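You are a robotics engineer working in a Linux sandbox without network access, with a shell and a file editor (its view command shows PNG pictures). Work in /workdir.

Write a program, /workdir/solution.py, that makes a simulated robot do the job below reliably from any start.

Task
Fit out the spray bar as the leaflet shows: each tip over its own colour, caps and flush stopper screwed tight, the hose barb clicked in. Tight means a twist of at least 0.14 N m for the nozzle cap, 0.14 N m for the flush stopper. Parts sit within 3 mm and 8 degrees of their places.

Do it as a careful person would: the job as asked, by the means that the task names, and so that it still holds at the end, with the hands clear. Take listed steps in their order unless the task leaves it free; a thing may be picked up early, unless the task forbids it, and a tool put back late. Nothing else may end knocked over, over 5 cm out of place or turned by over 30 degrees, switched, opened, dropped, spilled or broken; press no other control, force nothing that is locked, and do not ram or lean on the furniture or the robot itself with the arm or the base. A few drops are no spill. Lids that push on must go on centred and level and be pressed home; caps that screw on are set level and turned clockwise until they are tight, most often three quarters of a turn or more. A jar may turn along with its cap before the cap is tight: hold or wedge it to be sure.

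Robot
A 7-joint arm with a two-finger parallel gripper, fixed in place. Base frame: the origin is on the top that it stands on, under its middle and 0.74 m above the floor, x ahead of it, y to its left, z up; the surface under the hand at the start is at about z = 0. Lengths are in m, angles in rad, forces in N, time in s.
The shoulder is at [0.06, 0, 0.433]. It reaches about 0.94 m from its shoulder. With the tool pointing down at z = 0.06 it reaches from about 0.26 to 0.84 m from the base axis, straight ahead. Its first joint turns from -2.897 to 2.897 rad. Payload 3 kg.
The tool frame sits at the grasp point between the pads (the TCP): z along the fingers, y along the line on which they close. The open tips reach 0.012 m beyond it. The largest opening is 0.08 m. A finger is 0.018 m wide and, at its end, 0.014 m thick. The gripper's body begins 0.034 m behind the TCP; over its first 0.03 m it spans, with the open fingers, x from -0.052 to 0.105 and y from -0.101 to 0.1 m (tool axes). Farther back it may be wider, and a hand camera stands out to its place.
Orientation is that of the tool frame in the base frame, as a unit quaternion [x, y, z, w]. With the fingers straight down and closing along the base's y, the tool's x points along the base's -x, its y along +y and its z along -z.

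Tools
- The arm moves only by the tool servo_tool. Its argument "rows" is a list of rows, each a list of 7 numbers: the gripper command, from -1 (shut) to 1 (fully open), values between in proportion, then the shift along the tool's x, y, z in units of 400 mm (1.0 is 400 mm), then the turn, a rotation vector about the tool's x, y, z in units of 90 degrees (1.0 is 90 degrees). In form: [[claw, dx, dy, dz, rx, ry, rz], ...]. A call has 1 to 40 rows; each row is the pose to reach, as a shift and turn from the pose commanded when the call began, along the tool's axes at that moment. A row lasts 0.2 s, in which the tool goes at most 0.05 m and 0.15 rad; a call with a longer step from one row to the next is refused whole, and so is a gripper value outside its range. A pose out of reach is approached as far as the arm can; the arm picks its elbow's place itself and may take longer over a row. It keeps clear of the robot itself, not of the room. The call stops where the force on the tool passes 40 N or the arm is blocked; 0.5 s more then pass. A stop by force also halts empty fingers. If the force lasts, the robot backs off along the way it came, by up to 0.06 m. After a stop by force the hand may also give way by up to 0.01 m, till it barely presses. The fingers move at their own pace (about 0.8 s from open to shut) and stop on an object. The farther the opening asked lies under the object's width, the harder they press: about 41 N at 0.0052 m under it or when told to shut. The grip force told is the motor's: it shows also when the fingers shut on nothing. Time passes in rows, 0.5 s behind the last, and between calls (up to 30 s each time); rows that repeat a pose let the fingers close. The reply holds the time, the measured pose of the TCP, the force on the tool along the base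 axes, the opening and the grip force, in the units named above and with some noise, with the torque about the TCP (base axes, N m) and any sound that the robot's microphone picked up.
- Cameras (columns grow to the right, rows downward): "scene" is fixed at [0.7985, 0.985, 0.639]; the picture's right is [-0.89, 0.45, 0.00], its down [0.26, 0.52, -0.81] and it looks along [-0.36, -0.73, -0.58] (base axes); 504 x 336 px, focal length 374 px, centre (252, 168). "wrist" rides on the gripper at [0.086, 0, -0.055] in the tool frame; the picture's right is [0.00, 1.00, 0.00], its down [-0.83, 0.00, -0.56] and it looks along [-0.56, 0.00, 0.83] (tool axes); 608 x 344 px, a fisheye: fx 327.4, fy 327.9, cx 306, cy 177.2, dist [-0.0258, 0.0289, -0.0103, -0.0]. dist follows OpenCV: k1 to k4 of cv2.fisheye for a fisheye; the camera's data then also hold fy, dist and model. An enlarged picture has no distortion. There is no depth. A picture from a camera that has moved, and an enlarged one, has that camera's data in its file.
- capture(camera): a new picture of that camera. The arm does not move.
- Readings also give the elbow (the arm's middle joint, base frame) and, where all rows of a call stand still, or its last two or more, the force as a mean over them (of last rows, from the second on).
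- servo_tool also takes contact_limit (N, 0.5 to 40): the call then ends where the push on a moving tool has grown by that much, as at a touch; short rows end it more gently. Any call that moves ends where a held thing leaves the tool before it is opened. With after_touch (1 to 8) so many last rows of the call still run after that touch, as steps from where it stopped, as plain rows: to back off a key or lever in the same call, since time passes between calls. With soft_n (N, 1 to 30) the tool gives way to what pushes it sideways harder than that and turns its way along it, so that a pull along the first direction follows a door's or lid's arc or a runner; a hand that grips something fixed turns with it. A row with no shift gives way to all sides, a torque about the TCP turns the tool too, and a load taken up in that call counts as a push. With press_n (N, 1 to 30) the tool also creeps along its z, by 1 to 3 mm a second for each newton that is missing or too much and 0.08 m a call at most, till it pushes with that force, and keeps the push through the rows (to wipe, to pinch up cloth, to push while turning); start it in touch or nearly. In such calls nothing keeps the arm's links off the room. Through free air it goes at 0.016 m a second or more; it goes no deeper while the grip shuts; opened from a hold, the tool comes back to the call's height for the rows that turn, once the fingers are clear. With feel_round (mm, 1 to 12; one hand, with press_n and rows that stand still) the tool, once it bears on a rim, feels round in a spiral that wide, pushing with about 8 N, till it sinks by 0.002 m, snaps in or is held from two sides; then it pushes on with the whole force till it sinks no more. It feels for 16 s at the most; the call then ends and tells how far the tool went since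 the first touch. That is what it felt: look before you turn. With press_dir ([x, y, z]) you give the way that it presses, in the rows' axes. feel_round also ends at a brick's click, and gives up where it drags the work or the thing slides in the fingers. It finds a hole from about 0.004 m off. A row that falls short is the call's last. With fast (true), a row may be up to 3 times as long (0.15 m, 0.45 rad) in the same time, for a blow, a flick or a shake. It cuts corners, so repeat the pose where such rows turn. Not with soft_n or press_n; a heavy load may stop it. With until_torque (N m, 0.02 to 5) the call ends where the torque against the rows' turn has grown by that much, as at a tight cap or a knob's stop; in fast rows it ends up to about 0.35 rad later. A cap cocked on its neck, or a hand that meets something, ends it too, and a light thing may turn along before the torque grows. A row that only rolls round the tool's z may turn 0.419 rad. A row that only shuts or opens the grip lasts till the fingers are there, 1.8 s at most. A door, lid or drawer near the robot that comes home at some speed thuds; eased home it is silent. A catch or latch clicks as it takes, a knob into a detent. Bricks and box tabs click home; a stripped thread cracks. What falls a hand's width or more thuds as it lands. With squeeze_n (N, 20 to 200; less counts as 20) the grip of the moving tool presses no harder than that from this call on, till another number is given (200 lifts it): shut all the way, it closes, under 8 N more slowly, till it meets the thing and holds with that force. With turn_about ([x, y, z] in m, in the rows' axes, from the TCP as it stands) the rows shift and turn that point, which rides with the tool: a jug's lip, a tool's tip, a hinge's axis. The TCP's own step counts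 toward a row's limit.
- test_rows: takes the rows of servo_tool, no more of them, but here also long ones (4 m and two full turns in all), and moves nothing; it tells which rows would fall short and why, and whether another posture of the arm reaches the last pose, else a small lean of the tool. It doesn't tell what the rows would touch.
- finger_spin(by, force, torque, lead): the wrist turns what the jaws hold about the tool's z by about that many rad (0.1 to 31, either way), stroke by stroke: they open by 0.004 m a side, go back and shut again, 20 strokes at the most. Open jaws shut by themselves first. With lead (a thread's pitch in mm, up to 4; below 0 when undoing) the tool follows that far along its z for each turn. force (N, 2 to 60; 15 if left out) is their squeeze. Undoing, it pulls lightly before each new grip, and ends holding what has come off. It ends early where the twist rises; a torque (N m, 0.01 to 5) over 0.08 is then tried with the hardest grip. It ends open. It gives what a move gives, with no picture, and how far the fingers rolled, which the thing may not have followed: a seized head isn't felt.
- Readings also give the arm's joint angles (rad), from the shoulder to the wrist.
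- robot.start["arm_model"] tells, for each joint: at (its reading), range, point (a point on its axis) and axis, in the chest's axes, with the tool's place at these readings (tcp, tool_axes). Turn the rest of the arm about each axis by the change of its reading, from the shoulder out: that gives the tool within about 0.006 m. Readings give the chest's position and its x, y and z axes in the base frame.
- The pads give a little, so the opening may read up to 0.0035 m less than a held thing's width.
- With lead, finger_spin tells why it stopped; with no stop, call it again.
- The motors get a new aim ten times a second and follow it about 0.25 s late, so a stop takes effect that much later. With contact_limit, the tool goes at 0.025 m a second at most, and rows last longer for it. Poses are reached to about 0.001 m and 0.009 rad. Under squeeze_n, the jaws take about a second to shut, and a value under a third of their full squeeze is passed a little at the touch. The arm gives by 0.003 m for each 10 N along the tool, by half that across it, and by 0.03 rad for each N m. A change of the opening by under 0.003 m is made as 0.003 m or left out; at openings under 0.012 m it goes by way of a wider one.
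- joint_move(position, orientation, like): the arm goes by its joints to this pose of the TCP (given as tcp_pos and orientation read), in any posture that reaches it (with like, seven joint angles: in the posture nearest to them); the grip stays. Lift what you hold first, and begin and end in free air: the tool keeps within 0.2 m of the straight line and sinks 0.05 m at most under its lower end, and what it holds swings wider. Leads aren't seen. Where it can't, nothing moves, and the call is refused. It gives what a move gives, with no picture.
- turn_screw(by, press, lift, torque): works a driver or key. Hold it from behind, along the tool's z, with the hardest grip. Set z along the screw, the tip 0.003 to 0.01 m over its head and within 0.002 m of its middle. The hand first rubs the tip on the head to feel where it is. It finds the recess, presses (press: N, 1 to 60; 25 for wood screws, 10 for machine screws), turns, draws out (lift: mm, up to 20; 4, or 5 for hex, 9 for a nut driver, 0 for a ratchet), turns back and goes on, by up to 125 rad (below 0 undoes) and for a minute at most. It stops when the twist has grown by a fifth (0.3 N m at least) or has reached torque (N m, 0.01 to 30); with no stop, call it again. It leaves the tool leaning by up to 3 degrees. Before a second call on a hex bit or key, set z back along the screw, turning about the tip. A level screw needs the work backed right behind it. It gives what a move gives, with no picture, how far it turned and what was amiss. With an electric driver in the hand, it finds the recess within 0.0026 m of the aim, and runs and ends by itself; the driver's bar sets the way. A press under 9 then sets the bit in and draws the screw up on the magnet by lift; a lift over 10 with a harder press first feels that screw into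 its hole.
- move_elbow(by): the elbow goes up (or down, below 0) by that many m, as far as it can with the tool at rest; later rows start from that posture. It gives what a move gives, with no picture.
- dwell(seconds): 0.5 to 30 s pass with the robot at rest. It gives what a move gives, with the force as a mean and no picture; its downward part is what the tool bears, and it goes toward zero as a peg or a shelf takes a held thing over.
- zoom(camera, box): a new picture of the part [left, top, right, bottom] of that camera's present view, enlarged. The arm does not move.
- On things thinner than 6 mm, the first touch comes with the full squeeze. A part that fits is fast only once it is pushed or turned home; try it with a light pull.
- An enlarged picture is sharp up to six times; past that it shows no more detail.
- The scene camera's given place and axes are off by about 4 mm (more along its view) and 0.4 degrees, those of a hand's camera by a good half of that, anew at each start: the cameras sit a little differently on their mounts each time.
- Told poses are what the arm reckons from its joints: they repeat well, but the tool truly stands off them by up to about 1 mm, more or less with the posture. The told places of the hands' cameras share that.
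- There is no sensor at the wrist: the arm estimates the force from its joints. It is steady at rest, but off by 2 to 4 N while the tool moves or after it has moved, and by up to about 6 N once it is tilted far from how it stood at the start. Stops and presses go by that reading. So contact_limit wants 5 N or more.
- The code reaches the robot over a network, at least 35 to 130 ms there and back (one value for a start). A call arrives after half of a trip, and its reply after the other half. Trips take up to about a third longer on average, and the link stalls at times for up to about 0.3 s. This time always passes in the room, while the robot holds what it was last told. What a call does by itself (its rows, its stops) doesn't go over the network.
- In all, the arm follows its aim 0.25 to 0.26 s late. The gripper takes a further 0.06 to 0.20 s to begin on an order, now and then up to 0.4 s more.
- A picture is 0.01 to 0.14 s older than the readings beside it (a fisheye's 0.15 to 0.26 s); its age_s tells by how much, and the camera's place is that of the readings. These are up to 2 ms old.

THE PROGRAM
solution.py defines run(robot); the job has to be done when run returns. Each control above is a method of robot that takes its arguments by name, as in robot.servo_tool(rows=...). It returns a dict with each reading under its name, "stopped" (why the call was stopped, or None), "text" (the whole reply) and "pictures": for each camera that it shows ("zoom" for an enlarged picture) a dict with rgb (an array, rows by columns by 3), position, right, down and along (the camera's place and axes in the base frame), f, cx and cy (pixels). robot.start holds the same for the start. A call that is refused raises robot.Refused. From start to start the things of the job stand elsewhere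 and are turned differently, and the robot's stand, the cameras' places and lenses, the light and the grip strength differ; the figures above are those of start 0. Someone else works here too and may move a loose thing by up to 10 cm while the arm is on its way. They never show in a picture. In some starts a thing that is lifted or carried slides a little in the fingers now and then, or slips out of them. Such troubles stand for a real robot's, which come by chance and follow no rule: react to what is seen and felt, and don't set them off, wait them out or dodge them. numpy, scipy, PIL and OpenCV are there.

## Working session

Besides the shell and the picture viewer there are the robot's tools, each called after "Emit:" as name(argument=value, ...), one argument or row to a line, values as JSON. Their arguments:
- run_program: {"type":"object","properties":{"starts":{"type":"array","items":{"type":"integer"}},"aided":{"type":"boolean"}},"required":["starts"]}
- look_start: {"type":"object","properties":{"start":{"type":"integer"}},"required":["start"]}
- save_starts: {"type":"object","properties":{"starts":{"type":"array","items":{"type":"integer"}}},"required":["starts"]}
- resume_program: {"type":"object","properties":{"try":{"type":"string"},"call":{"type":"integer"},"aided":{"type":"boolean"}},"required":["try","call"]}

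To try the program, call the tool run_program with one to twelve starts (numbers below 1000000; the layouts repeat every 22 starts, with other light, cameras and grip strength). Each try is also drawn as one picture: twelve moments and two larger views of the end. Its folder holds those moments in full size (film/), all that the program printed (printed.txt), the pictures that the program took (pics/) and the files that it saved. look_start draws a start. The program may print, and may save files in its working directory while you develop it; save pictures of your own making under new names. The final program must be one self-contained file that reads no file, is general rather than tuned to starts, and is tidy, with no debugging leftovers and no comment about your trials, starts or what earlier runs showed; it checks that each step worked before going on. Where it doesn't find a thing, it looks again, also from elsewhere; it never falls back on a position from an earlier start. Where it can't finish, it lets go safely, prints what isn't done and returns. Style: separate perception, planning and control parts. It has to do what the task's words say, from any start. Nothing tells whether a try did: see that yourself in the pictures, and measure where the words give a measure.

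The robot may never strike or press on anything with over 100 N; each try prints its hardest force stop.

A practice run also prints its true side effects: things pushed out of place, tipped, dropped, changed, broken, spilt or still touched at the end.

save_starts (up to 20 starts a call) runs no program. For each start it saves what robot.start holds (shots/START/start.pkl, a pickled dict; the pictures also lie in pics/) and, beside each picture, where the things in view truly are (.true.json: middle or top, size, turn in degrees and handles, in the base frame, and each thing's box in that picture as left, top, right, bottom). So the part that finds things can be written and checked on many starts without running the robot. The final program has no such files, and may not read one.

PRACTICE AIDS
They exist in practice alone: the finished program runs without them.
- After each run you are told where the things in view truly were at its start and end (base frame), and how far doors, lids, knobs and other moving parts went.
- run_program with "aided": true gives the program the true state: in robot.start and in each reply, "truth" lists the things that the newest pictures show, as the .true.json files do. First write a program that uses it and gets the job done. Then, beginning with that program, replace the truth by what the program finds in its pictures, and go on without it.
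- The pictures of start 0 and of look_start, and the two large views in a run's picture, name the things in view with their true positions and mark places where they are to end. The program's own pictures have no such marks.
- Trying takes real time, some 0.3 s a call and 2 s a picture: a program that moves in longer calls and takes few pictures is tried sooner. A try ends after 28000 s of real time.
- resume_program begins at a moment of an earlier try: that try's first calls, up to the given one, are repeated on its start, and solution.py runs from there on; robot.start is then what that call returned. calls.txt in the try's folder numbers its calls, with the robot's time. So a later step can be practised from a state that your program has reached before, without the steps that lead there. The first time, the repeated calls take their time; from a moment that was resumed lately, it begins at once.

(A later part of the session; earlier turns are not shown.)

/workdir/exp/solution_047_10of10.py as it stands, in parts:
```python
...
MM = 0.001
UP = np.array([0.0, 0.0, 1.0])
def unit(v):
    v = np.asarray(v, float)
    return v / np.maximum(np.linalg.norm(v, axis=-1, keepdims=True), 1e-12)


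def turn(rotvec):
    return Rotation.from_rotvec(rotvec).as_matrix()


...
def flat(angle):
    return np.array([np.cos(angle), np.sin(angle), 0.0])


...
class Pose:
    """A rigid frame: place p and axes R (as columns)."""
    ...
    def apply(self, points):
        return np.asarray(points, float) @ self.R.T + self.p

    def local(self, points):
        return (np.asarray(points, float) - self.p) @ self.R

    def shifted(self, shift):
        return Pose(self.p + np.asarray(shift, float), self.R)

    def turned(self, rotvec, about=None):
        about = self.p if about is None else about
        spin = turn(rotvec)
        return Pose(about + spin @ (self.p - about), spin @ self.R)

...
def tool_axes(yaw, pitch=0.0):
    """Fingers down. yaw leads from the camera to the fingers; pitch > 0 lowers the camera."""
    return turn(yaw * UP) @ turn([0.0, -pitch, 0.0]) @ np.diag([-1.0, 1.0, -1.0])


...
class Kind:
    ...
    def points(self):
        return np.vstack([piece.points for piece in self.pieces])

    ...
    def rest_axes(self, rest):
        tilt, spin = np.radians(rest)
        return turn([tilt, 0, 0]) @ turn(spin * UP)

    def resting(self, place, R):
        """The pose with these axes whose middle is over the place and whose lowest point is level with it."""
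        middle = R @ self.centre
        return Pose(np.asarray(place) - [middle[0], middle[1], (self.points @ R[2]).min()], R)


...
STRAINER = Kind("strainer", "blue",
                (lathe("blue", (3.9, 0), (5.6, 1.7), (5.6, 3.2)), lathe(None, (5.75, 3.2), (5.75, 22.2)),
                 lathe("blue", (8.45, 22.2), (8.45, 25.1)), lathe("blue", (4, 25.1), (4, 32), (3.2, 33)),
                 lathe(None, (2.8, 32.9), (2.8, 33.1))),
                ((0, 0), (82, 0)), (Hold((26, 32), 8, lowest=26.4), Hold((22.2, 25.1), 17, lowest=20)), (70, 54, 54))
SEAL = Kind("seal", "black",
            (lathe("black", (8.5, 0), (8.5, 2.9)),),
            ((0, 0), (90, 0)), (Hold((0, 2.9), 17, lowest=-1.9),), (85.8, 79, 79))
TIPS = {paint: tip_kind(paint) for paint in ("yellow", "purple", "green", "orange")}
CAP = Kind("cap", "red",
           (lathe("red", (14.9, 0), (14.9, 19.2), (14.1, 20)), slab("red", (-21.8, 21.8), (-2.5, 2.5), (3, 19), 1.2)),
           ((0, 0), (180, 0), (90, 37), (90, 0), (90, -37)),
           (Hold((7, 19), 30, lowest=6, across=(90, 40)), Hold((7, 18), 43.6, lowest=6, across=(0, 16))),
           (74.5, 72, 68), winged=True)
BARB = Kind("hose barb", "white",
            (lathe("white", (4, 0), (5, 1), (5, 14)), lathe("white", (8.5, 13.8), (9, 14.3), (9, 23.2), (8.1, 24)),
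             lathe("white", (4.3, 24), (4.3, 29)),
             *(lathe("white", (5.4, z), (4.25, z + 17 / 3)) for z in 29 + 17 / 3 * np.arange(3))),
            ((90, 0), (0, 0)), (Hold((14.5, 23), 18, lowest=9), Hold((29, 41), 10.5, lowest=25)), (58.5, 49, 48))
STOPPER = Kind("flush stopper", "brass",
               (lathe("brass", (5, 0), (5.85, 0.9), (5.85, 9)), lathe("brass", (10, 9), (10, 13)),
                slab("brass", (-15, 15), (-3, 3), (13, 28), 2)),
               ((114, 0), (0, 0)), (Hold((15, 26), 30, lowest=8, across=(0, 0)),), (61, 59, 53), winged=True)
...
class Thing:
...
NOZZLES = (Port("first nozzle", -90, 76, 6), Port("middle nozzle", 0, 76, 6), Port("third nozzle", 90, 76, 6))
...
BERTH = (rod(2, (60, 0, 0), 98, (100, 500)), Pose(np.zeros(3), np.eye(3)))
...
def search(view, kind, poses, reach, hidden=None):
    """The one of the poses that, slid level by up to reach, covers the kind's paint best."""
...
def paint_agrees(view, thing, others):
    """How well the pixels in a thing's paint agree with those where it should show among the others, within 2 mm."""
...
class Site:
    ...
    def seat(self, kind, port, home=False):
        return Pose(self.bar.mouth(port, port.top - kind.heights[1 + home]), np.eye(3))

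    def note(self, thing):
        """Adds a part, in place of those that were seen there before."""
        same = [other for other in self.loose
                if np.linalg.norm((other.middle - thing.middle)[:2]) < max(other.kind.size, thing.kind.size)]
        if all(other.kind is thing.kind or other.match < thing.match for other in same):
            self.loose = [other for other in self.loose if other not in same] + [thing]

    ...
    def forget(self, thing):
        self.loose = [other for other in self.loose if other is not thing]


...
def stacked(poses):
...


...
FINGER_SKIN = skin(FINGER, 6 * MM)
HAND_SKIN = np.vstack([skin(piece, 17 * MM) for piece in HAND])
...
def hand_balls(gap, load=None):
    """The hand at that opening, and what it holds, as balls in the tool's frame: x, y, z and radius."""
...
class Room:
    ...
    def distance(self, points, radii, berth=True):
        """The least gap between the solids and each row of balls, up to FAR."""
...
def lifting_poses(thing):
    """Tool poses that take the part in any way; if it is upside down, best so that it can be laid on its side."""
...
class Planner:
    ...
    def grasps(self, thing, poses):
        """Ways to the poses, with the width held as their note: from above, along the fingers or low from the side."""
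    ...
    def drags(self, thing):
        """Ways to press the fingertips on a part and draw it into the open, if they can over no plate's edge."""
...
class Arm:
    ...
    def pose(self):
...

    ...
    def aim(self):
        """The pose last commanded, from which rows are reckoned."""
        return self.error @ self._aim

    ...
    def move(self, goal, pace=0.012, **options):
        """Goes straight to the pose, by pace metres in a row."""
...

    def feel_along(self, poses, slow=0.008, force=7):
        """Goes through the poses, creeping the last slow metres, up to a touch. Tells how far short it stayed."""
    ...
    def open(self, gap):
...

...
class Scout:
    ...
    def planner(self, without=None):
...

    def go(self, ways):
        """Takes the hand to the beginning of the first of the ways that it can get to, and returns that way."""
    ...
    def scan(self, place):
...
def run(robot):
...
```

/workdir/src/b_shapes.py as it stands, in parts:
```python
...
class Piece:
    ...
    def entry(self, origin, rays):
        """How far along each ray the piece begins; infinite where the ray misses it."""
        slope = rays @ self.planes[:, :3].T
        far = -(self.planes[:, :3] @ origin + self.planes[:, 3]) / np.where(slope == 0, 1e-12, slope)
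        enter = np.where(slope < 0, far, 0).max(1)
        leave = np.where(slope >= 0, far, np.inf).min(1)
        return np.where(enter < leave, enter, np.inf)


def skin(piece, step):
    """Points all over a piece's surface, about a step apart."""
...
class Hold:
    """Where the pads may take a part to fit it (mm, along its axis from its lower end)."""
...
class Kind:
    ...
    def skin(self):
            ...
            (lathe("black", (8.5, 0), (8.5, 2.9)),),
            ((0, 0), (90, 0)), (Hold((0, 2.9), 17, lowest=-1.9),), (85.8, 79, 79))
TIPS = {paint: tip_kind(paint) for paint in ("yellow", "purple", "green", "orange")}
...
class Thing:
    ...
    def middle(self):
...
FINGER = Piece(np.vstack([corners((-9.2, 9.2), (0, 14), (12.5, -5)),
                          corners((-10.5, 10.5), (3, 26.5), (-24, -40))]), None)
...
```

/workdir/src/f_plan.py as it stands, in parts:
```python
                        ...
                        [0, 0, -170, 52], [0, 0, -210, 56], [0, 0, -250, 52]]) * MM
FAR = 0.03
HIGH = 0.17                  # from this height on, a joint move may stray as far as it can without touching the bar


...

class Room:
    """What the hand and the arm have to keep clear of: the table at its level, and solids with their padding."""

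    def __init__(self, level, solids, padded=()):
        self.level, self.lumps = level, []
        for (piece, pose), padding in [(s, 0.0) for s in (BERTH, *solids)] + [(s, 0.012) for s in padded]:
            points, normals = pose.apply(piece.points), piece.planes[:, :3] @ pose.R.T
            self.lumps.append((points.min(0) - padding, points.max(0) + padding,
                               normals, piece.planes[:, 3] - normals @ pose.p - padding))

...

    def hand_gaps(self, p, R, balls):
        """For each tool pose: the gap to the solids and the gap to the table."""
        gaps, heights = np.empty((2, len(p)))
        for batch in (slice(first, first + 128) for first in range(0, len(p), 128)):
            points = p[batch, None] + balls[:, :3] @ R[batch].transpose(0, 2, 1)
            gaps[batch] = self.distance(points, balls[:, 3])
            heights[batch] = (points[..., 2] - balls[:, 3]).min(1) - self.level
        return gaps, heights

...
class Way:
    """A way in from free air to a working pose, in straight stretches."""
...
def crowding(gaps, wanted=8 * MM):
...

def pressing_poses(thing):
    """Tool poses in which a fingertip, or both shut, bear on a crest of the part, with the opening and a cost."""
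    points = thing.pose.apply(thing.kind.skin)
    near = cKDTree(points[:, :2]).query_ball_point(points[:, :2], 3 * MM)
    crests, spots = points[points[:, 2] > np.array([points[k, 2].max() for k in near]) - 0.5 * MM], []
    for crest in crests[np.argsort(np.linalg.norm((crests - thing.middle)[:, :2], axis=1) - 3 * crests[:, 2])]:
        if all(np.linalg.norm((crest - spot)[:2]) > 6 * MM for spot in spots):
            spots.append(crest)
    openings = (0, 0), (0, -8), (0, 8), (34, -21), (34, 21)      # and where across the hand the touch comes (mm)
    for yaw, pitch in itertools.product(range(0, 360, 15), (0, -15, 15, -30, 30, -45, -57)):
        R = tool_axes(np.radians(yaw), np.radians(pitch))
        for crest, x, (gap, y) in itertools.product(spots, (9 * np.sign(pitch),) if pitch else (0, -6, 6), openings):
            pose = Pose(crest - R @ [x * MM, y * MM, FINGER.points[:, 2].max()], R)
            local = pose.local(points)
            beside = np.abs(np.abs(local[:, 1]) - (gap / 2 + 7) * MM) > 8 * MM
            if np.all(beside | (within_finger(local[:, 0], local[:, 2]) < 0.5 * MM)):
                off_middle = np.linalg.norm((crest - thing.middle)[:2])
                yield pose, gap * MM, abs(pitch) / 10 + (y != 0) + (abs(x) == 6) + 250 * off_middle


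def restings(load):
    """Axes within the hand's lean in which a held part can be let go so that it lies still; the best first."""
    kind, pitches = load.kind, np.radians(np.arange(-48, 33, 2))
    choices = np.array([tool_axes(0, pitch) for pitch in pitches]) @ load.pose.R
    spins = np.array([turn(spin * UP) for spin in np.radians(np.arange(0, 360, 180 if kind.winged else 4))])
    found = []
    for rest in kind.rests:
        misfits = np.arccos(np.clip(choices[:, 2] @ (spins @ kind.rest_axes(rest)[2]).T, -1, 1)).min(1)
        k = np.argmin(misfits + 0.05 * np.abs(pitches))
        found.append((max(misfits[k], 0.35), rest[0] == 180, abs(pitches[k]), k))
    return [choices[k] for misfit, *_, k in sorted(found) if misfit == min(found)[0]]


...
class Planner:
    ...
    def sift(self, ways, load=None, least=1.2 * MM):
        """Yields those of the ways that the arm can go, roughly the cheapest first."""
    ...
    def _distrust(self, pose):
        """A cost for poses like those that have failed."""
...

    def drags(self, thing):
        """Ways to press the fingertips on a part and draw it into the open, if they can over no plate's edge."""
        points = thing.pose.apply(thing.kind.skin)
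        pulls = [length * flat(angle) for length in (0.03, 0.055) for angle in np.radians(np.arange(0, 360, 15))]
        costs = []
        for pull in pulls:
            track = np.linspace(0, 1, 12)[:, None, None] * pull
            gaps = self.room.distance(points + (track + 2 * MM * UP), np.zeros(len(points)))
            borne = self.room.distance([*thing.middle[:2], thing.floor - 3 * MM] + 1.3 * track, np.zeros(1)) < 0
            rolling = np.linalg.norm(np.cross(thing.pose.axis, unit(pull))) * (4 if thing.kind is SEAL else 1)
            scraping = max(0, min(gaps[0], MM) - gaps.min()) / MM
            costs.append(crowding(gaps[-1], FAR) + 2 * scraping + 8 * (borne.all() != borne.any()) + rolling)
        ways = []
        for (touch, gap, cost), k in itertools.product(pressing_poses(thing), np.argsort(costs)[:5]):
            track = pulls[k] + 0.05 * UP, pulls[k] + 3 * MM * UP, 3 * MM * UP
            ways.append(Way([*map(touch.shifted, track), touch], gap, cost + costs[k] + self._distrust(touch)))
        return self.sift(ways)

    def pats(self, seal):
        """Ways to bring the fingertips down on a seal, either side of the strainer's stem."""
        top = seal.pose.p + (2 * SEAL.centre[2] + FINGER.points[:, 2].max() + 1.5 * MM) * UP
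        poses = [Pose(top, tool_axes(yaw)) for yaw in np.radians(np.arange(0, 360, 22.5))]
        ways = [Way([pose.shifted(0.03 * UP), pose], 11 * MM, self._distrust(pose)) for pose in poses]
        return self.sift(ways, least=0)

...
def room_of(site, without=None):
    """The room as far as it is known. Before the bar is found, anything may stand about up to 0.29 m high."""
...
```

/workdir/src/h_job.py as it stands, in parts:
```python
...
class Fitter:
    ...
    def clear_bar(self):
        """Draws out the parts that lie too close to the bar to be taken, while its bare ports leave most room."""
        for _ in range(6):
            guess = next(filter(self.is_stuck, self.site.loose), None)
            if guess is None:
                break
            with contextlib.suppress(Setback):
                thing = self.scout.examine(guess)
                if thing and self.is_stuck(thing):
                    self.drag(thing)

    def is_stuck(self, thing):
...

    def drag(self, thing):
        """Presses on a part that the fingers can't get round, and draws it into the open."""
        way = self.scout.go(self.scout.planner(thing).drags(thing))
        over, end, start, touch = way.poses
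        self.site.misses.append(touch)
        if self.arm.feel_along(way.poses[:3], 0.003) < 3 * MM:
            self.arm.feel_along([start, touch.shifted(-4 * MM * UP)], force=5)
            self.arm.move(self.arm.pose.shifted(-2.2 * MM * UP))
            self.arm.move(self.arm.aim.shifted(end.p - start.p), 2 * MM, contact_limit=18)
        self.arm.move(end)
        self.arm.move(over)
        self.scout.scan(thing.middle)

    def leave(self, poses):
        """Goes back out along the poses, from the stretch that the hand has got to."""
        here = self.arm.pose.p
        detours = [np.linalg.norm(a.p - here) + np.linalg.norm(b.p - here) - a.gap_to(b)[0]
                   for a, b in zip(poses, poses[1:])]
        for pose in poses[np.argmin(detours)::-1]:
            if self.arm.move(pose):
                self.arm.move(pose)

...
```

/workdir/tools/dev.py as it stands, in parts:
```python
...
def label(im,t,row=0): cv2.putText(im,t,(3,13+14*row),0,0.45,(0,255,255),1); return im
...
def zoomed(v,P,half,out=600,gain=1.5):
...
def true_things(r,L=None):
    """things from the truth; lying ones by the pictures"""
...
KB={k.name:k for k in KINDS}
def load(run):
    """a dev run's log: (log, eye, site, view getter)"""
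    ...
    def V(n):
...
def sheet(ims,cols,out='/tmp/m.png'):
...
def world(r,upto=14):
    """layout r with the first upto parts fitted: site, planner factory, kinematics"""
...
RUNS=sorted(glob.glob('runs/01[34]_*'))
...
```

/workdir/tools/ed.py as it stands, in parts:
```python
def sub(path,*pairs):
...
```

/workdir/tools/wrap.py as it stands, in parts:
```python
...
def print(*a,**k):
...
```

```bash
cd /workdir && export PYTHONPATH=$PYTHONPATH:. && cat > tools/sstate.py <<'E'
"""sstate.py RUNGLOB : the scores of every seal check in these dev runs"""
exec(open('tools/dev.py').read())
import re
for r in sorted(glob.glob('runs/%s'%sys.argv[1])):
    try: G,eye,site,V=load(r)
    except FileNotFoundError: continue
    out=[]
    for l in open(r+'/trace.txt',errors='ignore'):
        m=re.match(r'   seal_state <view (\d+)> .* (\w+) nozzle -> (\w+)',l)
        if not m: continue
        v=V(int(m[1])); port=[p for p in NOZZLES if p.name.startswith(m[2])][0]
        strainer=Thing(STRAINER,site.seat(STRAINER,port,True)); seal=Thing(SEAL,site.seat(SEAL,port))
        body=[(piece,pose) for piece,pose in site.bar.solids if np.linalg.norm(pose.apply(piece.points.mean(0))-seal.middle)<0.06]
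        out.append('%s:%s %.2f/%.2f'%(m[1],m[3][0],paint_agrees(v,strainer,body+seal.solids),paint_agrees(v,strainer,body)))
    print(r[5:],*out,flush=True)
E
timeout 500 python3 tools/sstate.py '04[1256]_*'
```

```text
041_start176 44:f 0.74/0.51 50:f 0.67/0.45 56:f 0.66/0.44
041_start177 44:f 0.69/0.44 50:f 0.71/0.42 56:f 0.72/0.47
041_start178 44:f 0.65/0.40 50:f 0.67/0.43 56:f 0.67/0.45
041_start179 47:f 0.66/0.47 53:f 0.50/0.32 59:f 0.62/0.42
041_start180 44:f 0.65/0.45 50:f 0.64/0.44 56:f 0.68/0.44
041_start181 44:f 0.69/0.53 51:f 0.67/0.45 57:f 0.66/0.43
041_start182 44:f 0.68/0.46 51:f 0.65/0.44 57:f 0.70/0.51
041_start183 44:f 0.65/0.44 54:f 0.67/0.44 60:f 0.64/0.46 66:f 0.65/0.44 79:f 0.66/0.45 90:f 0.72/0.41 92:f 0.68/0.44 112:f 0.69/0.43
041_start184 44:f 0.69/0.47 50:f 0.65/0.46 56:f 0.55/0.29
041_start185 67:f 0.64/0.44 74:f 0.68/0.42 80:f 0.64/0.44
041_start186 44:f 0.65/0.45 50:f 0.63/0.42 56:f 0.53/0.31
042_start187 50:f 0.66/0.42 56:a 0.57/0.50 57:f 0.65/0.46 66:f 0.67/0.44 68:f 0.68/0.43 83:f 0.69/0.43 85:f 0.67/0.46 94:f 0.68/0.43 96:f 0.65/0.46 102:f 0.66/0.44 109:f 0.66/0.44 111:f 0.69/0.43 113:f 0.66/0.45
042_start188 69:f 0.66/0.48 75:a 0.48/0.29 76:f 0.70/0.43 82:f 0.67/0.43 89:f 0.66/0.45 91:f 0.68/0.43 93:f 0.67/0.44 106:f 0.69/0.44 108:f 0.70/0.44
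042_start189 55:f 0.64/0.45 61:f 0.68/0.43 70:f 0.66/0.46 72:f 0.68/0.45 78:a 0.57/0.50 79:f 0.66/0.44 98:f 0.64/0.46
042_start190 87:f 0.65/0.46 93:m 0.23/0.70 94:a 0.30/0.57 95:a 0.59/0.49 96:f 0.67/0.45 111:f 0.64/0.46 113:f 0.69/0.45 130:f 0.67/0.45 132:f 0.68/0.44 154:f 0.74/0.42 156:f 0.68/0.45 169:f 0.64/0.46 171:f 0.69/0.45 177:f 0.67/0.43 179:f 0.67/0.45 185:f 0.65/0.46 187:f 0.68/0.45 194:f 0.65/0.46 196:f 0.68/0.44
042_start191 83:m 0.33/0.90 84:m 0.33/0.91 98:f 0.64/0.44 104:f 0.63/0.46 111:f 0.62/0.46 113:f 0.65/0.45
042_start192 51:f 0.70/0.42 57:a 0.57/0.49 58:f 0.66/0.46 65:f 0.70/0.43 67:f 0.68/0.46 69:m 0.34/0.94 70:m 0.35/0.94 76:f 0.68/0.44 78:f 0.69/0.46 86:f 0.67/0.46 93:f 0.66/0.47 95:f 0.67/0.45 104:f 0.72/0.43 106:f 0.67/0.45 108:f 0.72/0.42
042_start193 103:f 0.63/0.43 109:f 0.47/0.35 116:f 0.66/0.44 118:f 0.66/0.46
042_start194 70:f 0.67/0.49 76:f 0.62/0.47 82:f 0.70/0.54 95:f 0.62/0.46 97:f 0.62/0.46
042_start195 75:f 0.66/0.43 81:f 0.65/0.44 90:f 0.68/0.45 92:f 0.68/0.45 98:m 0.42/0.93 99:m 0.34/0.92 105:f 0.66/0.46 107:f 0.66/0.45 126:a 0.62/0.54 127:f 0.67/0.46 134:f 0.67/0.46 136:f 0.66/0.45 138:f 0.69/0.44
042_start196 63:f 0.68/0.47 69:f 0.50/0.34 78:f 0.65/0.45 80:f 0.67/0.44 86:a 0.57/0.50 87:f 0.66/0.45 106:f 0.64/0.46
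042_start197 60:f 0.64/0.47 66:f 0.63/0.45 75:a 0.39/0.52 76:f 0.67/0.42 95:f 0.64/0.46
045_start100
045_start12
045_start122
045_start34
045_start56
045_start78
046_start209 44:f 0.68/0.42 50:f 0.65/0.43 56:f 0.66/0.44
046_start210 52:f 0.73/0.45 58:f 0.60/0.27 64:f 0.64/0.45 77:f 0.67/0.45 79:f 0.68/0.44
046_start211 46:f 0.65/0.45 52:f 0.65/0.44 58:f 0.65/0.45
046_start212 53:f 0.74/0.53 59:f 0.67/0.46 65:f 0.66/0.44
046_start213 44:f 0.68/0.43 50:f 0.67/0.44 56:f 0.68/0.42
046_start214 46:f 0.69/0.47 52:f 0.63/0.45 58:f 0.64/0.45
046_start218 46:a 0.54/0.53 47:f 0.68/0.45 53:f 0.65/0.44 59:f 0.58/0.28
046_start219 44:f 0.69/0.46 50:f 0.68/0.44 56:f 0.55/0.31
```

```bash
cd /workdir && export PYTHONPATH=$PYTHONPATH:. && cat > tools/fails.py <<'E'
"""fails.py RUNGLOB : for each FAIL, where the part was last seen (bar frame), and pictures of it"""
exec(open('tools/dev.py').read())
import re
ims=[]
for r in sorted(glob.glob('runs/%s'%sys.argv[1])):
    L=open(r+'/trace.txt',errors='ignore').read().split('\n')
    for i,l in enumerate(L):
        if not l.startswith('>> FAIL'): continue
        G,eye,site,V=load(r); j=max(k for k in range(i) if L[k].startswith('>> DROP')); name=l[8:].split()[0]
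        E=[(k,re.search(r'-> <[a-z ]+\[([^\]]+)\] (.*)>',L[k])) for k in range(j,i) if L[k].startswith('   examine') and '-> <' in L[k] and name in L[k]]
        print(r[5:],l[8:60],'|',L[j][-28:],'| drags',sum(x.startswith('>> drag') for x in L[j:i]),collections.Counter(x[11:].split(': ')[-1][:25] for x in L[j:i] if x.startswith('>> setback')).most_common(3))
        for k,m in E[:1]+E[-1:]:
            P=np.array([*map(float,m[1].split())])*MM; print('    ',np.round(site.bar.pose.local(P)*1000),m[2])
            n=[int(x[1]) for x in (re.search(r'#\d+ view (\d+)',y) for y in L[k-25:k]) if x][-2:]
            ims+=[label(zoomed(V(a),P,0.045,210)[0],'%s %d'%(r[-3:],a)) for a in n]
sheet(ims,4)
E
python3 tools/fails.py '042_*'
```

```text
042_start188 flush stopper FLUSH too many tries | ] bar frame [ 71. -75.  80.] | drags 18 [("it can't be taken so that", 3), ('no free way leads there', 3), ('DROP', 1)]
     [-45.  26.   9.] fl-0.1 tilt114 yaw-36 m0.89
     [-20.  12.   9.] fl-0.1 tilt114 yaw-26 m0.79
042_start190 seal third nozzle too many tries | ] bar frame [372.  21.  88.] | drags 5 [('no free way leads there', 5), ('DROP', 1), ('the fingers missed it', 1)]
     [320.  20.  17.] fl14.9 tilt0 yaw0 m0.80
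     [422.  25.   8.] fl-0.3 tilt90 yaw-52 m0.86
042_start190 flush stopper FLUSH no flush stopper can be found | ] bar frame [126. 159. 224.] | drags 0 [('DROP', 1)]
042_start191 strainer third nozzle too many tries | ] bar frame [212. -34. 144.] | drags 6 [('no free way leads there', 6), ('DROP', 1)]
     [252. -94.  16.] fl-0.4 tilt0 yaw2 m0.86
     [152.  12.   8.] fl-0.4 tilt82 yaw162 m0.79
042_start193 strainer third nozzle too many tries | ] bar frame [-86.   5. 148.] | drags 6 [('no free way leads there', 6), ('DROP', 1), ("it doesn't sit right", 1)]
     [ 292. -252.   17.] fl0.0 tilt0 yaw-5 m0.89
     [36. -9.  8.] fl0.0 tilt82 yaw-95 m0.77
```

View /tmp/m.png

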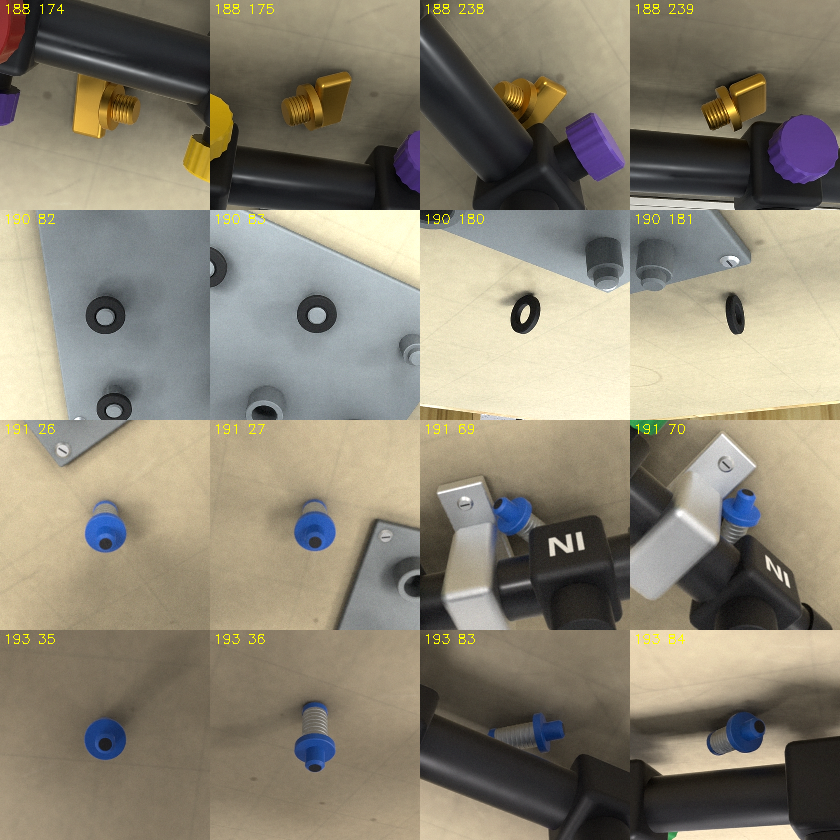

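```bash
cd /workdir && export PYTHONPATH=$PYTHONPATH:. && cat > tools/mc3.py <<'E'
"""mc3.py SEED N : which parts beside or under the bar can be got at"""
exec(open('tools/dev.py').read())
rng=np.random.default_rng(int(sys.argv[1]))
KS=[(STRAINER,1,2),(SEAL,0,5),(SEAL,1,5),(TIPS['green'],1,8),(TIPS['green'],0,8),(CAP,0,11),(BARB,0,12),(STOPPER,0,13)]
W={}; out=[]
for i in range(int(sys.argv[2])):
  for kind,rest,upto in KS:
    r=RUNS[rng.integers(len(RUNS))]
    if r not in W: W[r]=world(r,14)
    site,pl,eye=W[r]; allf=site.__dict__.setdefault('allf',list(site.fitted)); site.fitted=allf[:upto]
    site.fitted=[Thing(f.kind,f.pose.turned(rng.uniform(0,6.3)*UP)) for f in site.fitted]; site.loose=[]
    while 1:
        x,y=rng.uniform(-.21,.21),rng.uniform(-.045,.045)
        t=Thing(kind,kind.resting(site.bar.pose.apply([x,y,0]),turn(rng.uniform(0,6.3)*UP)@kind.rest_axes(kind.rests[rest])))
        pts=t.pose.apply(kind.skin)
        if pl().room.distance(pts[None],np.zeros(len(pts)),False)[0]>0: break
    site.loose=[t]; p=pl(t); t0=time.time()
    a='L' if next(p.grasps(t,lifting_poses(t)),None) else 'D' if next(p.drags(t),None) else 'NONE'
    out.append((r,kind.name,upto,t.pose.p,t.pose.R,a,x,y))
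    print(kind.name,rest,a,round(x*1000),round(y*1000),'%.0fs'%(time.time()-t0),flush=True)
    pickle.dump(out,open('/tmp/mc3_%s.pkl'%sys.argv[1],'wb'))
E
(timeout 560 python3 tools/mc3.py 1 12 > /tmp/mc1.txt 2>&1 &) ; timeout 560 python3 tools/mc3.py 2 12 > /tmp/mc2.txt 2>&1; sleep 5; cat /tmp/mc1.txt /tmp/mc2.txt | awk '{k=$1" "$(NF-4); c[k" "$(NF-3)]++} END{for(k in c) print k,c[k]}' | sort | tr '\n' ';'; echo; cat /tmp/mc1.txt /tmp/mc2.txt | grep NONE | awk '{printf "%s(%s,%s) ",substr($1,1,4),$(NF-2),$(NF-1)}'
```

```text
cap 0 D 1;cap 0 L 3;flush 0 L 2;flush 0 NONE 1;green 0 L 2;green 0 NONE 3;green 1 L 2;green 1 NONE 3;hose 0 L 3;seal 0 D 2;seal 0 NONE 3;seal 1 D 1;seal 1 NONE 4;strainer 1 D 1;strainer 1 L 3;strainer 1 NONE 1;
seal(16,-15) seal(105,-20) gree(-161,11) gree(-101,31) seal(-156,-11) gree(80,0) stra(-171,9) seal(-32,12) seal(116,-16) gree(61,-8) flus(-56,2) seal(-18,15) seal(-22,27) gree(25,19) gree(185,11) 
```

```bash
cd /workdir && cat /tmp/mc1.txt /tmp/mc2.txt | tr '\n' ';'; nproc; uptime; ps aux --sort=-%cpu | head -5 | cut -c1-150
```

```text
strainer 1 L 188 -17 11s;seal 0 NONE 16 -15 28s;seal 1 NONE 105 -20 4s;green tip 1 NONE -161 11 16s;green tip 0 NONE -101 31 35s;cap 0 L -95 -44 49s;hose barb 0 L 73 38 24s;flush stopper 0 L -44 -44 15s;strainer 1 D -50 20 31s;seal 0 D 18 -27 26s;seal 1 NONE -156 -11 4s;green tip 1 L -164 -27 13s;green tip 0 NONE 80 0 48s;cap 0 D -86 31 190s;strainer 1 NONE -171 9 15s;seal 0 NONE -32 12 36s;seal 1 NONE 116 -16 5s;green tip 1 NONE 61 -8 24s;green tip 0 L 10 -26 43s;cap 0 L -163 -43 35s;hose barb 0 L 23 -41 27s;flush stopper 0 NONE -56 2 30s;strainer 1 L 172 42 9s;seal 0 NONE -18 15 37s;seal 1 NONE -22 27 6s;green tip 1 NONE 25 19 25s;green tip 0 L 186 -23 26s;cap 0 L 29 41 72s;hose barb 0 L 99 34 19s;flush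 stopper 0 L -192 18 11s;strainer 1 L -13 -13 16s;seal 0 D 199 -14 20s;seal 1 D 205 42 3s;green tip 1 L -147 -41 15s;green tip 0 NONE 185 11 31s;2
 04:26:19 up 13:41,  0 users,  load average: 3.22, 3.19, 2.06
USER       PID %CPU %MEM    VSZ   RSS TTY      STAT START   TIME COMMAND
root         1  0.4  0.3  68372 15044 ?        S<Ll Dec26   3:56 /process_api --firecracker-init --addr 0.0.0.0:2024 --max-ws-buffer-size 32768 --bloc
root     11891  0.4  0.0      0     0 ?        I    01:51   0:42 [kdamond.0]
root        43  0.0  0.0      0     0 ?        SN   Dec26   0:11 [khugepaged]
```

```bash
cd /workdir && export PYTHONPATH=$PYTHONPATH:. && cat > /tmp/prof.py <<'E'
exec(open('tools/dev.py').read())
import cProfile,pstats
C=pickle.load(open('/tmp/mc3_1.pkl','rb'))
def case(c):
    r,name,upto,p,R,a,x,y=c; site,pl,eye=world(r,upto); t=Thing(KB[name],Pose(p,R)); site.loose=[t]; return site,pl(t),t
cs=[case(C[k]) for k in (1,4,8)]
def f():
    for site,p,t in cs:
        t0=time.time(); a=next(p.grasps(t,lifting_poses(t)),None); t1=time.time(); b=next(p.drags(t),None); print(t.kind.name,bool(a),bool(b),t1-t0,time.time()-t1)
cProfile.run('f()','/tmp/p.out'); pstats.Stats('/tmp/p.out').sort_stats('cumtime').print_stats(18)
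print(len(hand_balls(0)),len(FINGER_SKIN),len(HAND_SKIN),len(cs[0][1].room.lumps))
E
python3 /tmp/prof.py | cut -c1-140 | grep -v '^$'; env | grep -i thread
```

```text
seal False False 1.1634888648986816 11.097873449325562
green tip False False 14.3627769947052 2.537515878677368
strainer False True 6.1707823276519775 5.9551475048065186
Sun Dec 27 04:27:32 2026    /tmp/p.out
         3571531 function calls in 41.270 seconds
   Ordered by: cumulative time
   List reduced from 251 to 18 due to restriction <18>
   ncalls  tottime  percall  cumtime  percall filename:lineno(function)
        1    0.000    0.000   41.288   41.288 {built-in method builtins.exec}
        1    0.000    0.000   41.288   41.288 <string>:1(<module>)
        1    0.007    0.007   41.288   41.288 /tmp/prof.py:7(f)
      498   21.838    0.044   36.931    0.074 src/f_plan.py:31(distance)
        6    0.016    0.003   35.614    5.936 {built-in method builtins.next}
        7    0.149    0.021   35.598    5.085 src/f_plan.py:218(sift)
       48    0.201    0.004   35.255    0.734 src/f_plan.py:45(hand_gaps)
   157571   12.969    0.000   12.969    0.000 {method 'reduce' of 'numpy.ufunc' objects}
    54958    0.038    0.000    6.142    0.000 {method 'max' of 'numpy.ndarray' objects}
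        3    0.304    0.101    3.137    1.046 src/f_plan.py:340(drags)
        3    0.173    0.058    2.530    0.843 src/f_plan.py:283(grasps)
    70394    1.805    0.000    1.805    0.000 {method 'nonzero' of 'numpy.ndarray' objects}
     5872    0.017    0.000    1.796    0.000 src/f_plan.py:202(lifting_poses)
708 157 389 70
```

```bash
cd /workdir && export PYTHONPATH=$PYTHONPATH:. && cp -r src exp/src_047 && cat tools/ed.py && python3 - <<'E'
from tools.ed import sub
sub('f_plan.py',
('        self.level, self.lumps = level, []','    def hand_gaps'),
'''        self.level, self.lumps, boxes = level, [], []
        for (piece, pose), padding in [(s, 0.0) for s in (BERTH, *solids)] + [(s, 0.012) for s in padded]:
            points, normals = pose.apply(piece.points), piece.planes[:, :3] @ pose.R.T
            self.lumps.append((normals, (piece.planes[:, 3] - normals @ pose.p - padding)[:, None]))
            boxes.append((points.min(0) - padding, points.max(0) + padding))
        self.lows, self.highs = np.transpose(boxes, (1, 2, 0))[..., None]

    def distance(self, points, radii, berth=True):
        """The least gap between the solids and each row of balls, up to FAR. Bunches of balls are tried first."""
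        order = np.pad(cKDTree(points[0], 4).indices, (0, -len(radii) % BUNCH), "edge")
        rows, gaps = np.repeat(np.arange(len(points)), len(order) // BUNCH), np.full(len(points), FAR)
        points = np.ascontiguousarray(points[:, order].reshape(-1, BUNCH, 3).T)
        radii, middles = np.tile(radii[order].reshape(-1, BUNCH).T, len(gaps)), points.mean(1)
        sizes = (np.linalg.norm(points - middles[:, None], axis=0) + radii).max(0)
        near = np.all((middles[:, None] + (sizes + FAR) > self.lows) & (middles[:, None] - (sizes + FAR) < self.highs), 0)
        near[0] &= berth
        for k in np.flatnonzero(near.any(1)):
            (normals, offsets), at = self.lumps[k], np.flatnonzero(near[k])
            at = at[(normals @ middles[:, at] + offsets).max(0) - sizes[at] < gaps[rows[at]]]
            apart = (normals @ points[..., at].reshape(3, -1) + offsets).max(0).reshape(BUNCH, -1) - radii[:, at]
            np.minimum.at(gaps, rows[at], apart.min(0))
        return gaps

''',
'FAR = 0.03\n','FAR = 0.03\nBUNCH = 12\n')
E
cat > /tmp/cmp.py <<'E'
exec(open('tools/dev.py').read())
old={}
exec(''.join(open(f).read() for f in sorted(glob.glob('exp/src_047/[a-f]_*.py'))),old)
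rng=np.random.default_rng(0)
for r in RUNS[:3]:
    site,pl,eye=world(r,11); site.loose=true_things(r) if 0 else []
    new=room_of(site); o=old['room_of'](site)
    for spread,zs in ((0.03,0.03),(0.3,0.1)):
        N=1500; p=site.bar.pose.apply(rng.normal(0,1,(N,3))*[spread,spread,0]+[0.05,0,0])+np.abs(rng.normal(0,zs,(N,1)))*UP; R=np.array([tool_axes(rng.uniform(0,6.3),rng.uniform(-1,.5)) for _ in range(N)]); b=hand_balls(0.02)
        t0=time.time(); a=new.hand_gaps(p,R,b)[0]; t1=time.time(); c=o.hand_gaps(p,R,b)[0]; t2=time.time()
        d=a-c; print('%.2f %.2f'%(t1-t0,t2-t1),d.min(),d.max(),(np.abs(d)>1e-6).mean(), np.round(a[np.abs(d)>1e-6][:6]*1000,1))
E
python3 /tmp/cmp.py
```

```text
def sub(path,*pairs):
    path='/workdir/src/'+path if '/' not in path else path; s=open(path).read()
    for a,b in zip(pairs[::2],pairs[1::2]):
        if isinstance(a,tuple):
            i=s.index(a[0]); j=s.index(a[1],i+1) if a[1] else len(s); s=s[:i]+b+s[j:]
        else:
            assert s.count(a)==1,(s.count(a),a); s=s.replace(a,b)
    open(path,'w').write(s)
0.76 3.59 0.0 0.0 0.0 []
0.13 0.66 0.0 0.0 0.0 []
0.70 3.41 0.0 0.0 0.0 []
0.12 0.64 -0.001684167883746892 0.0 0.0006666666666666666 [28.3]
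0.67 2.97 0.0 0.0 0.0 []
0.12 0.38 0.0 0.0 0.0 []
```

```bash
cd /workdir && export PYTHONPATH=$PYTHONPATH:. && cat > /tmp/cmp2.py <<'E'
exec(open('tools/dev.py').read())
rng=np.random.default_rng(0)
site,pl,eye=world(RUNS[0],11); self=room_of(site); N=128
p=site.bar.pose.apply(rng.normal(0,1,(N,3))*[.03,.03,0]+[0.05,0,0])+np.abs(rng.normal(0,.03,(N,1)))*UP; R=np.array([tool_axes(rng.uniform(0,6.3),rng.uniform(-1,.5)) for _ in range(N)]); b=hand_balls(0.02)
T=collections.Counter()
def tick(n,t=[0]): T[n]+=time.time()-t[0]; t[0]=time.time()
for _ in range(20):
    tick('x')
    points=p[:,None]+b[:,:3]@R.transpose(0,2,1); radii=b[:,3]; tick('pts')
    order = np.pad(cKDTree(points[0], 4).indices, (0, -len(radii) % BUNCH), "edge")
    rows, gaps = np.repeat(np.arange(len(points)), len(order) // BUNCH), np.full(len(points), FAR)
    points = np.ascontiguousarray(points[:, order].reshape(-1, BUNCH, 3).T)
    radii, middles = np.tile(radii[order].reshape(-1, BUNCH).T, len(gaps)), points.mean(1)
    sizes = (np.linalg.norm(points - middles[:, None], axis=0) + radii).max(0); tick('setup')
    near = np.all((middles[:, None] + (sizes + FAR) > self.lows) & (middles[:, None] - (sizes + FAR) < self.highs), 0); tick('near')
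    n=0
    for k in np.flatnonzero(near.any(1)):
        (normals, offsets), at = self.lumps[k], np.flatnonzero(near[k])
        at = at[(normals @ middles[:, at] + offsets).max(0) - sizes[at] < gaps[rows[at]]]; tick('bound'); n+=len(at)
        apart = (normals @ points[..., at].reshape(3, -1) + offsets).max(0).reshape(BUNCH, -1) - radii[:, at]
        np.minimum.at(gaps, rows[at], apart.min(0)); tick('fine')
del T['x']; print({k:round(v/20*1000,1) for k,v in T.items()},near.sum(),n,np.sort(sizes[:59])[::6],[len(l[0]) for l in self.lumps])
E
python3 /tmp/cmp2.py
```

```text
{'pts': 0.9, 'setup': 2.4, 'near': 0.5, 'bound': 13.2, 'fine': 37.8} 188713 47987 [0.0104 0.0153 0.019  0.0223 0.0277 0.034  0.0403 0.044  0.0518 0.0932] [14, 6, 14, 14, 14, 14, 14, 14, 6, 6, 6, 6, 6, 14, 14, 14, 14, 14, 14, 14, 14, 14, 14, 14, 6, 6, 6, 6, 6, 14, 14, 14, 14, 14, 14, 14, 14, 14, 6, 14, 14, 14, 14, 14, 14, 14, 14, 6, 14, 14, 82, 42, 42, 82, 42, 82, 42, 42, 82, 42, 82, 42, 42, 82, 42, 42, 42, 42, 42, 82, 42, 42, 82, 42, 42, 82, 42, 82, 78, 82, 78, 6, 6, 6]
```

```bash
cd /workdir && export PYTHONPATH=$PYTHONPATH:. && python3 - <<'E'
from tools.ed import sub
sub('f_plan.py',
('    def distance(self, points','    def hand_gaps'),
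'''    def distance(self, points, radii, berth=True):
        """The least gap between the solids and each row of balls, up to FAR; rough if they overlap by more than DEEP.

        The balls are taken in bunches, most of which can be ruled out whole.
        """
        bunches = bunched(points[0])
        rows, gaps = np.repeat(np.arange(len(points)), len(bunches)), np.full(len(points), FAR)
        points = np.ascontiguousarray(points[:, bunches].reshape(len(rows), -1, 3).T)
        radii, middles = np.tile(radii[bunches].T, len(gaps)), points.mean(1, keepdims=True)
        sizes = (np.linalg.norm(points - middles, axis=0) + radii).max(0)
        near = np.all((middles + (sizes + FAR) > self.lows) & (middles - (sizes + FAR) < self.highs), axis=0)
        near[0] &= berth
        for k in np.flatnonzero(near.any(1)):
            (normals, offsets), at = self.lumps[k], np.flatnonzero(near[k] & (gaps > -DEEP)[rows])
            at = at[(normals @ middles[:, 0, at] + offsets).max(0) - sizes[at] < gaps[rows[at]]]
            apart = (normals @ points[..., at].reshape(3, -1) + offsets).max(0).reshape(len(radii), -1) - radii[:, at]
            np.minimum.at(gaps, rows[at], apart.min(0))
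        return gaps

''',
'FAR = 0.03\nBUNCH = 12\n','FAR, DEEP = 0.03, 0.005\n',
'class Room:\n','''def bunched(points):
    """The points' numbers, in rows of a dozen or fewer that lie close together."""
    count = 2 ** max(0, int(np.ceil(np.log2(len(points) / 12))))
    bunches = np.resize(np.arange(len(points)), (1, -(-len(points) // count) * count))
    while len(bunches) < count:
        widest = np.ptp(points[bunches], axis=1).argmax(1)[:, None]
        bunches = np.take_along_axis(bunches, points[bunches, widest].argsort(1), 1).reshape(2 * len(bunches), -1)
    return bunches


class Room:
''')
E
sed -i 's/d=a-c;/d=np.maximum(a,-0.005)-np.maximum(c,-0.005);/' /tmp/cmp.py; python3 /tmp/cmp.py
```

```text
0.14 3.49 0.0 0.0 0.0 []
0.11 0.63 0.0 0.0 0.0 []
0.17 4.00 0.0 0.0 0.0 []
0.14 0.69 -0.001684167883746892 0.0 0.0006666666666666666 [28.3]
0.16 3.32 0.0 0.0 0.0 []
0.14 0.45 0.0 0.0 0.0 []
```

```bash
cd /workdir && export PYTHONPATH=$PYTHONPATH:. && python3 - <<'E'
from tools.ed import sub
sub('b_shapes.py',
'''        """How far along each ray the piece begins; infinite where the ray misses it."""
        slope = rays @ self.planes[:, :3].T
        far = -(self.planes[:, :3] @ origin + self.planes[:, 3]) / np.where(slope == 0, 1e-12, slope)
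        enter = np.where(slope < 0, far, 0).max(1)
        leave = np.where(slope >= 0, far, np.inf).min(1)
''','''        """How far along each ray the piece begins; infinite where the ray misses it."""
        slope = rays @ self.planes[:, :3].T
        far = -(origin @ self.planes[:, :3].T + self.planes[:, 3]) / np.where(slope == 0, 1e-12, slope)
        enter = np.where(slope < 0, far, 0).max(-1)
        leave = np.where(slope >= 0, far, np.inf).min(-1)
''',
'((0, 0), (90, 0)), (Hold((0, 2.9)','((0, 0), (90, 0), (55, 0), (28, 0)), (Hold((0, 2.9)')
sub('f_plan.py',
'''def pressing_poses(thing):
''','''def leanings():
    """The tool's axes in which a fingertip may work on a part, each with its pitch in degrees."""
    return [(tool_axes(np.radians(yaw), np.radians(pitch)), pitch)
            for yaw in range(0, 360, 15) for pitch in (0, -15, 15, -30, 30, -45, -57)]


def pressing_poses(thing):
''',
'''    for yaw, pitch in itertools.product(range(0, 360, 15), (0, -15, 15, -30, 30, -45, -57)):
        R = tool_axes(np.radians(yaw), np.radians(pitch))
        for crest''','''    for R, pitch in leanings():
        for crest''',
'''def restings(load):
''','''def pushing_poses(thing, way):
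    """Tool poses in which a finger, going that way low down, is about to meet the part, with the opening and a cost."""
    points = thing.pose.apply(thing.kind.skin[::len(thing.kind.skin) // 300 + 1])
    low, side = thing.middle[2] + 2 * MM if thing.perched else thing.floor + 1.2 * MM, np.cross(UP, way)
    starts = thing.middle * [1, 1, 0] + low * UP - 0.06 * way + np.arange(-12, 13, 4)[:, None] * MM * side
    for (R, pitch), mirror in itertools.product(leanings(), ([1, 1, 1], [1, -1, 1])):
        axes, tip = R * mirror, np.array([9.2 * np.sign(pitch), 7, 12.5]) * MM
        for start, runs in zip(starts, FINGER.entry((points - starts[:, None]) @ axes + tip, -way @ axes)):
            lever = thing.middle - points[runs <= runs.min() + 0.7 * MM].mean(0)
            askew = np.arctan2(lever @ side, lever @ way)
            for gap in (0, 34 * MM, 72 * MM) if runs.min() < np.inf and abs(askew) < 0.7 else ():
                place = start + (runs.min() - 2.5 * MM) * way - axes @ (tip + [0, gap / 2, 0])
                yield Pose(place, R), gap, abs(pitch) / 25 + 0.5 * (gap > 0) + 5 * askew ** 2


def restings(load):
''',
('    def drags(self, thing):','    def pats(self'),
'''    def shoves(self, thing):
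        """Ways to bring a part that the fingers can't get round into the open, with the manner as their note."""
        return self.sift(self._drags(thing) + self._pushes(thing))

    def _sliding(self, thing, track):
        """For each of the shifts in turn: how hard the part scrapes on something, and how hemmed in it is (costs)."""
        points, column = thing.pose.apply(thing.kind.skin), thing.middle + np.linspace(0, 0.06, 13)[:, None] * UP
        gaps = self.room.distance(points + (track[:, None] + 2 * MM * UP), np.zeros(len(points)))
        headroom = self.room.distance(column + (track[:, None] + 6 * MM * UP), np.zeros(len(column)))
        rolling = np.linalg.norm(np.cross(thing.pose.axis, unit(track[-1]))) * (4 if thing.kind is SEAL else 1)
        scraping = np.maximum(0, min(gaps[0], MM) - np.minimum.accumulate(gaps)) / MM
        return 2 * scraping + rolling + 0.5 * crowding(gaps, FAR) + (FAR - headroom) / (5 * MM)

    def _drags(self, thing):
        """Ways to press the fingertips on a part and draw it along, if they can over no plate's edge."""
        pulls = [length * flat(angle) for length in (0.03, 0.055) for angle in np.radians(np.arange(0, 360, 15))]
        costs = []
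        for pull in pulls:
            track = np.linspace(0, 1, 12)[:, None] * pull
            under = [*thing.middle[:2], thing.floor - 3 * MM] + 1.3 * track[:, None]
            borne = self.room.distance(under, np.zeros(1)) < 0
            costs.append(self._sliding(thing, track)[-1] + 8 * (borne.all() != borne.any()))
        ways = []
        for (touch, gap, cost), k in itertools.product(pressing_poses(thing), np.argsort(costs)[:5]):
            track = pulls[k] + 0.05 * UP, pulls[k] + 3 * MM * UP, 3 * MM * UP
            ways.append(Way([*map(touch.shifted, track), touch], gap, cost + costs[k] + self._distrust(touch), "drag"))
        return ways

    def _pushes(self, thing):
        """Ways to push a part along or over with one finger, as far as does most good."""
        itself, ways = Room(self.room.level, thing.solids), []
        for way in map(flat, np.radians(np.arange(0, 360, 20))):
            track = np.arange(0, 45, 4)[:, None] * MM * way
            costs = self._sliding(thing, track) + np.maximum(0, 0.02 - track @ way) / (3 * MM)
            choices = list(pushing_poses(thing, way)) if costs[3:].min() < costs[0] else []
            for opening in {gap for _, gap, _ in choices}:
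                group, balls = [choice for choice in choices if choice[1] == opening], hand_balls(opening)
                p, R = stacked([pose for pose, _, _ in group])
                free, reach = itself.hand_gaps(p, R, balls)[0] > 0.5 * MM, np.zeros(len(p), int)
                for shift in track[:np.argmin(costs) + 1]:
                    free[free] = self.room.hand_gaps(p[free] + shift, R[free], balls)[0] > 1.3 * MM
                    reach += free
                for (start, gap, cost), k in zip(group, reach - 1):
                    if k >= 2:
                        out = start.shifted(-0.035 * start.axis)
                        ways.append(Way([out.shifted(0.05 * UP), out, start, start.shifted(track[k])], gap,
                                        cost + costs[k] + self._distrust(start), "push"))
        return ways

''')
sub('h_job.py',
('    def drag(self, thing):','    def leave(self'),
'''    def shove(self, thing):
        """Brings a part that the fingers can't get round into the open, and looks where it has got to."""
        way = self.scout.go(self.scout.planner(thing).shoves(thing))
        shift = self.drag(way) if way.note == "drag" else self.push(way)
        self.site.forget(thing)
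        self.site.note(Thing(thing.kind, thing.pose.shifted(shift * [0.7, 0.7, 0]), 0.5))
        self.scout.scan(thing.middle)

    def drag(self, way):
        """Presses on a part and draws it along. Returns how far."""
        over, end, start, touch = way.poses
        self.site.misses.append(touch)
        if self.arm.feel_along(way.poses[:3], 0.003) < 3 * MM:
            self.arm.feel_along([start, touch.shifted(-4 * MM * UP)], force=5)
            self.arm.move(self.arm.pose.shifted(-2.2 * MM * UP))
            self.arm.move(self.arm.aim.shifted(end.p - start.p), 2 * MM, contact_limit=18)
        shift = self.arm.pose.p - start.p
        self.arm.move(end)
        self.arm.move(over)
        return shift

    def push(self, way):
        """Pushes a part along with a finger. Returns how far."""
        start, end = way.poses[2:]
        self.site.misses.append(start)
        if self.arm.feel_along(way.poses[:3], 0.004) < 2 * MM:
            self.arm.move(end, 2 * MM, contact_limit=12)
        shift = self.arm.pose.p - start.p
        self.leave(way.poses)
        return shift

''',
'''                if thing and self.is_stuck(thing):
                    self.drag(thing)''','''                if thing and self.is_stuck(thing):
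                    self.shove(thing)''',
'''            else:
                self.drag(thing)''','''            else:
                self.shove(thing)''')
E
cat > tools/mc4.py <<'E'
"""mc4.py SEED N : parts beside or under the bar: ideal shoves till they can be taken"""
exec(open('tools/dev.py').read())
rng=np.random.default_rng(int(sys.argv[1]))
KS=[(STRAINER,1,2),(SEAL,0,5),(SEAL,1,5),(TIPS['green'],1,8),(TIPS['green'],0,8),(CAP,0,11),(BARB,0,12),(STOPPER,0,13)]
W={}; out=[]
for i in range(int(sys.argv[2])):
  for kind,rest,upto in KS:
    r=RUNS[rng.integers(len(RUNS))]
    if r not in W: W[r]=world(r,14)
    site,pl,eye=W[r]; allf=site.__dict__.setdefault('allf',list(site.fitted)); site.fitted=allf[:upto]
    site.fitted=[Thing(f.kind,f.pose.turned(rng.uniform(0,6.3)*UP)) for f in site.fitted]; site.loose=[]
    while 1:
        x,y=rng.uniform(-.21,.21),rng.uniform(-.04,.04)
        t=Thing(kind,kind.resting(site.bar.pose.apply([x,y,0]),turn(rng.uniform(0,6.3)*UP)@kind.rest_axes(kind.rests[rest])))
        pts=t.pose.apply(kind.skin)
        if pl().room.distance(pts[None],np.zeros(len(pts)),False)[0]>0: break
    t0=time.time(); s=''; misses=[]; first=t
    for n in range(5):
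        site.loose=[t]; p=pl(t); p.misses=misses; s+=' (%d,%d)'%tuple(site.bar.pose.local(t.middle)[:2]*1000)
        if next(p.grasps(t,lifting_poses(t)),None): s+=' OK'; break
        w=next(p.shoves(t),None)
        if not w: s+=' NONE'; break
        s+=' %s%d/%d/c%.0f'%(w.note[0],-np.degrees(np.arcsin(w.poses[-1].R[2,0])),w.gap*1000,w.cost)
        d=(w.poses[1].p-w.poses[2].p) if w.note=='drag' else (w.poses[3].p-w.poses[2].p); d=d-(2.5*MM*unit(d) if w.note=='push' else 0)
        misses.append(w.poses[3 if w.note=='drag' else 2]); t=Thing(kind,t.pose.shifted(d))
        if kind is SEAL: t=Thing(kind,kind.resting(t.middle*[1,1,0]+t.floor*UP,np.eye(3)))
    out.append((r,kind.name,upto,first.pose.p,first.pose.R,s,x,y))
    print(kind.name[:5],rest,s,'%.0fs'%(time.time()-t0),flush=True)
    pickle.dump(out,open('/tmp/mc4_%s.pkl'%sys.argv[1],'wb'))
E
(timeout 400 python3 tools/mc4.py 1 12 > /tmp/mc1.txt 2>&1 &) ; timeout 400 python3 tools/mc4.py 2 12 > /tmp/mc2.txt 2>&1; sleep 2; cat /tmp/mc1.txt /tmp/mc2.txt
```

```text
strai 1  (188,-15) OK 2s
seal 0  (16,-13) p-45/34/c20 (17,-4) NONE 80s
seal 1  (201,36) d0/0/c1 (172,44) OK 47s
green 1  (47,33) d0/0/c2 (47,63) OK 68s
green 0  (4,20) NONE 64s
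cap 0  (-94,-39) OK 6s
hose  0  (72,33) OK 3s
flush 0  (-43,-39) OK 2s
strai 1  (-171,8) p14/72/c16 (-166,6) NONE 160s
seal 0  (-32,10) NONE 37s
seal 1  (115,-14) p-29/0/c19 (115,-9) NONE 61s
```

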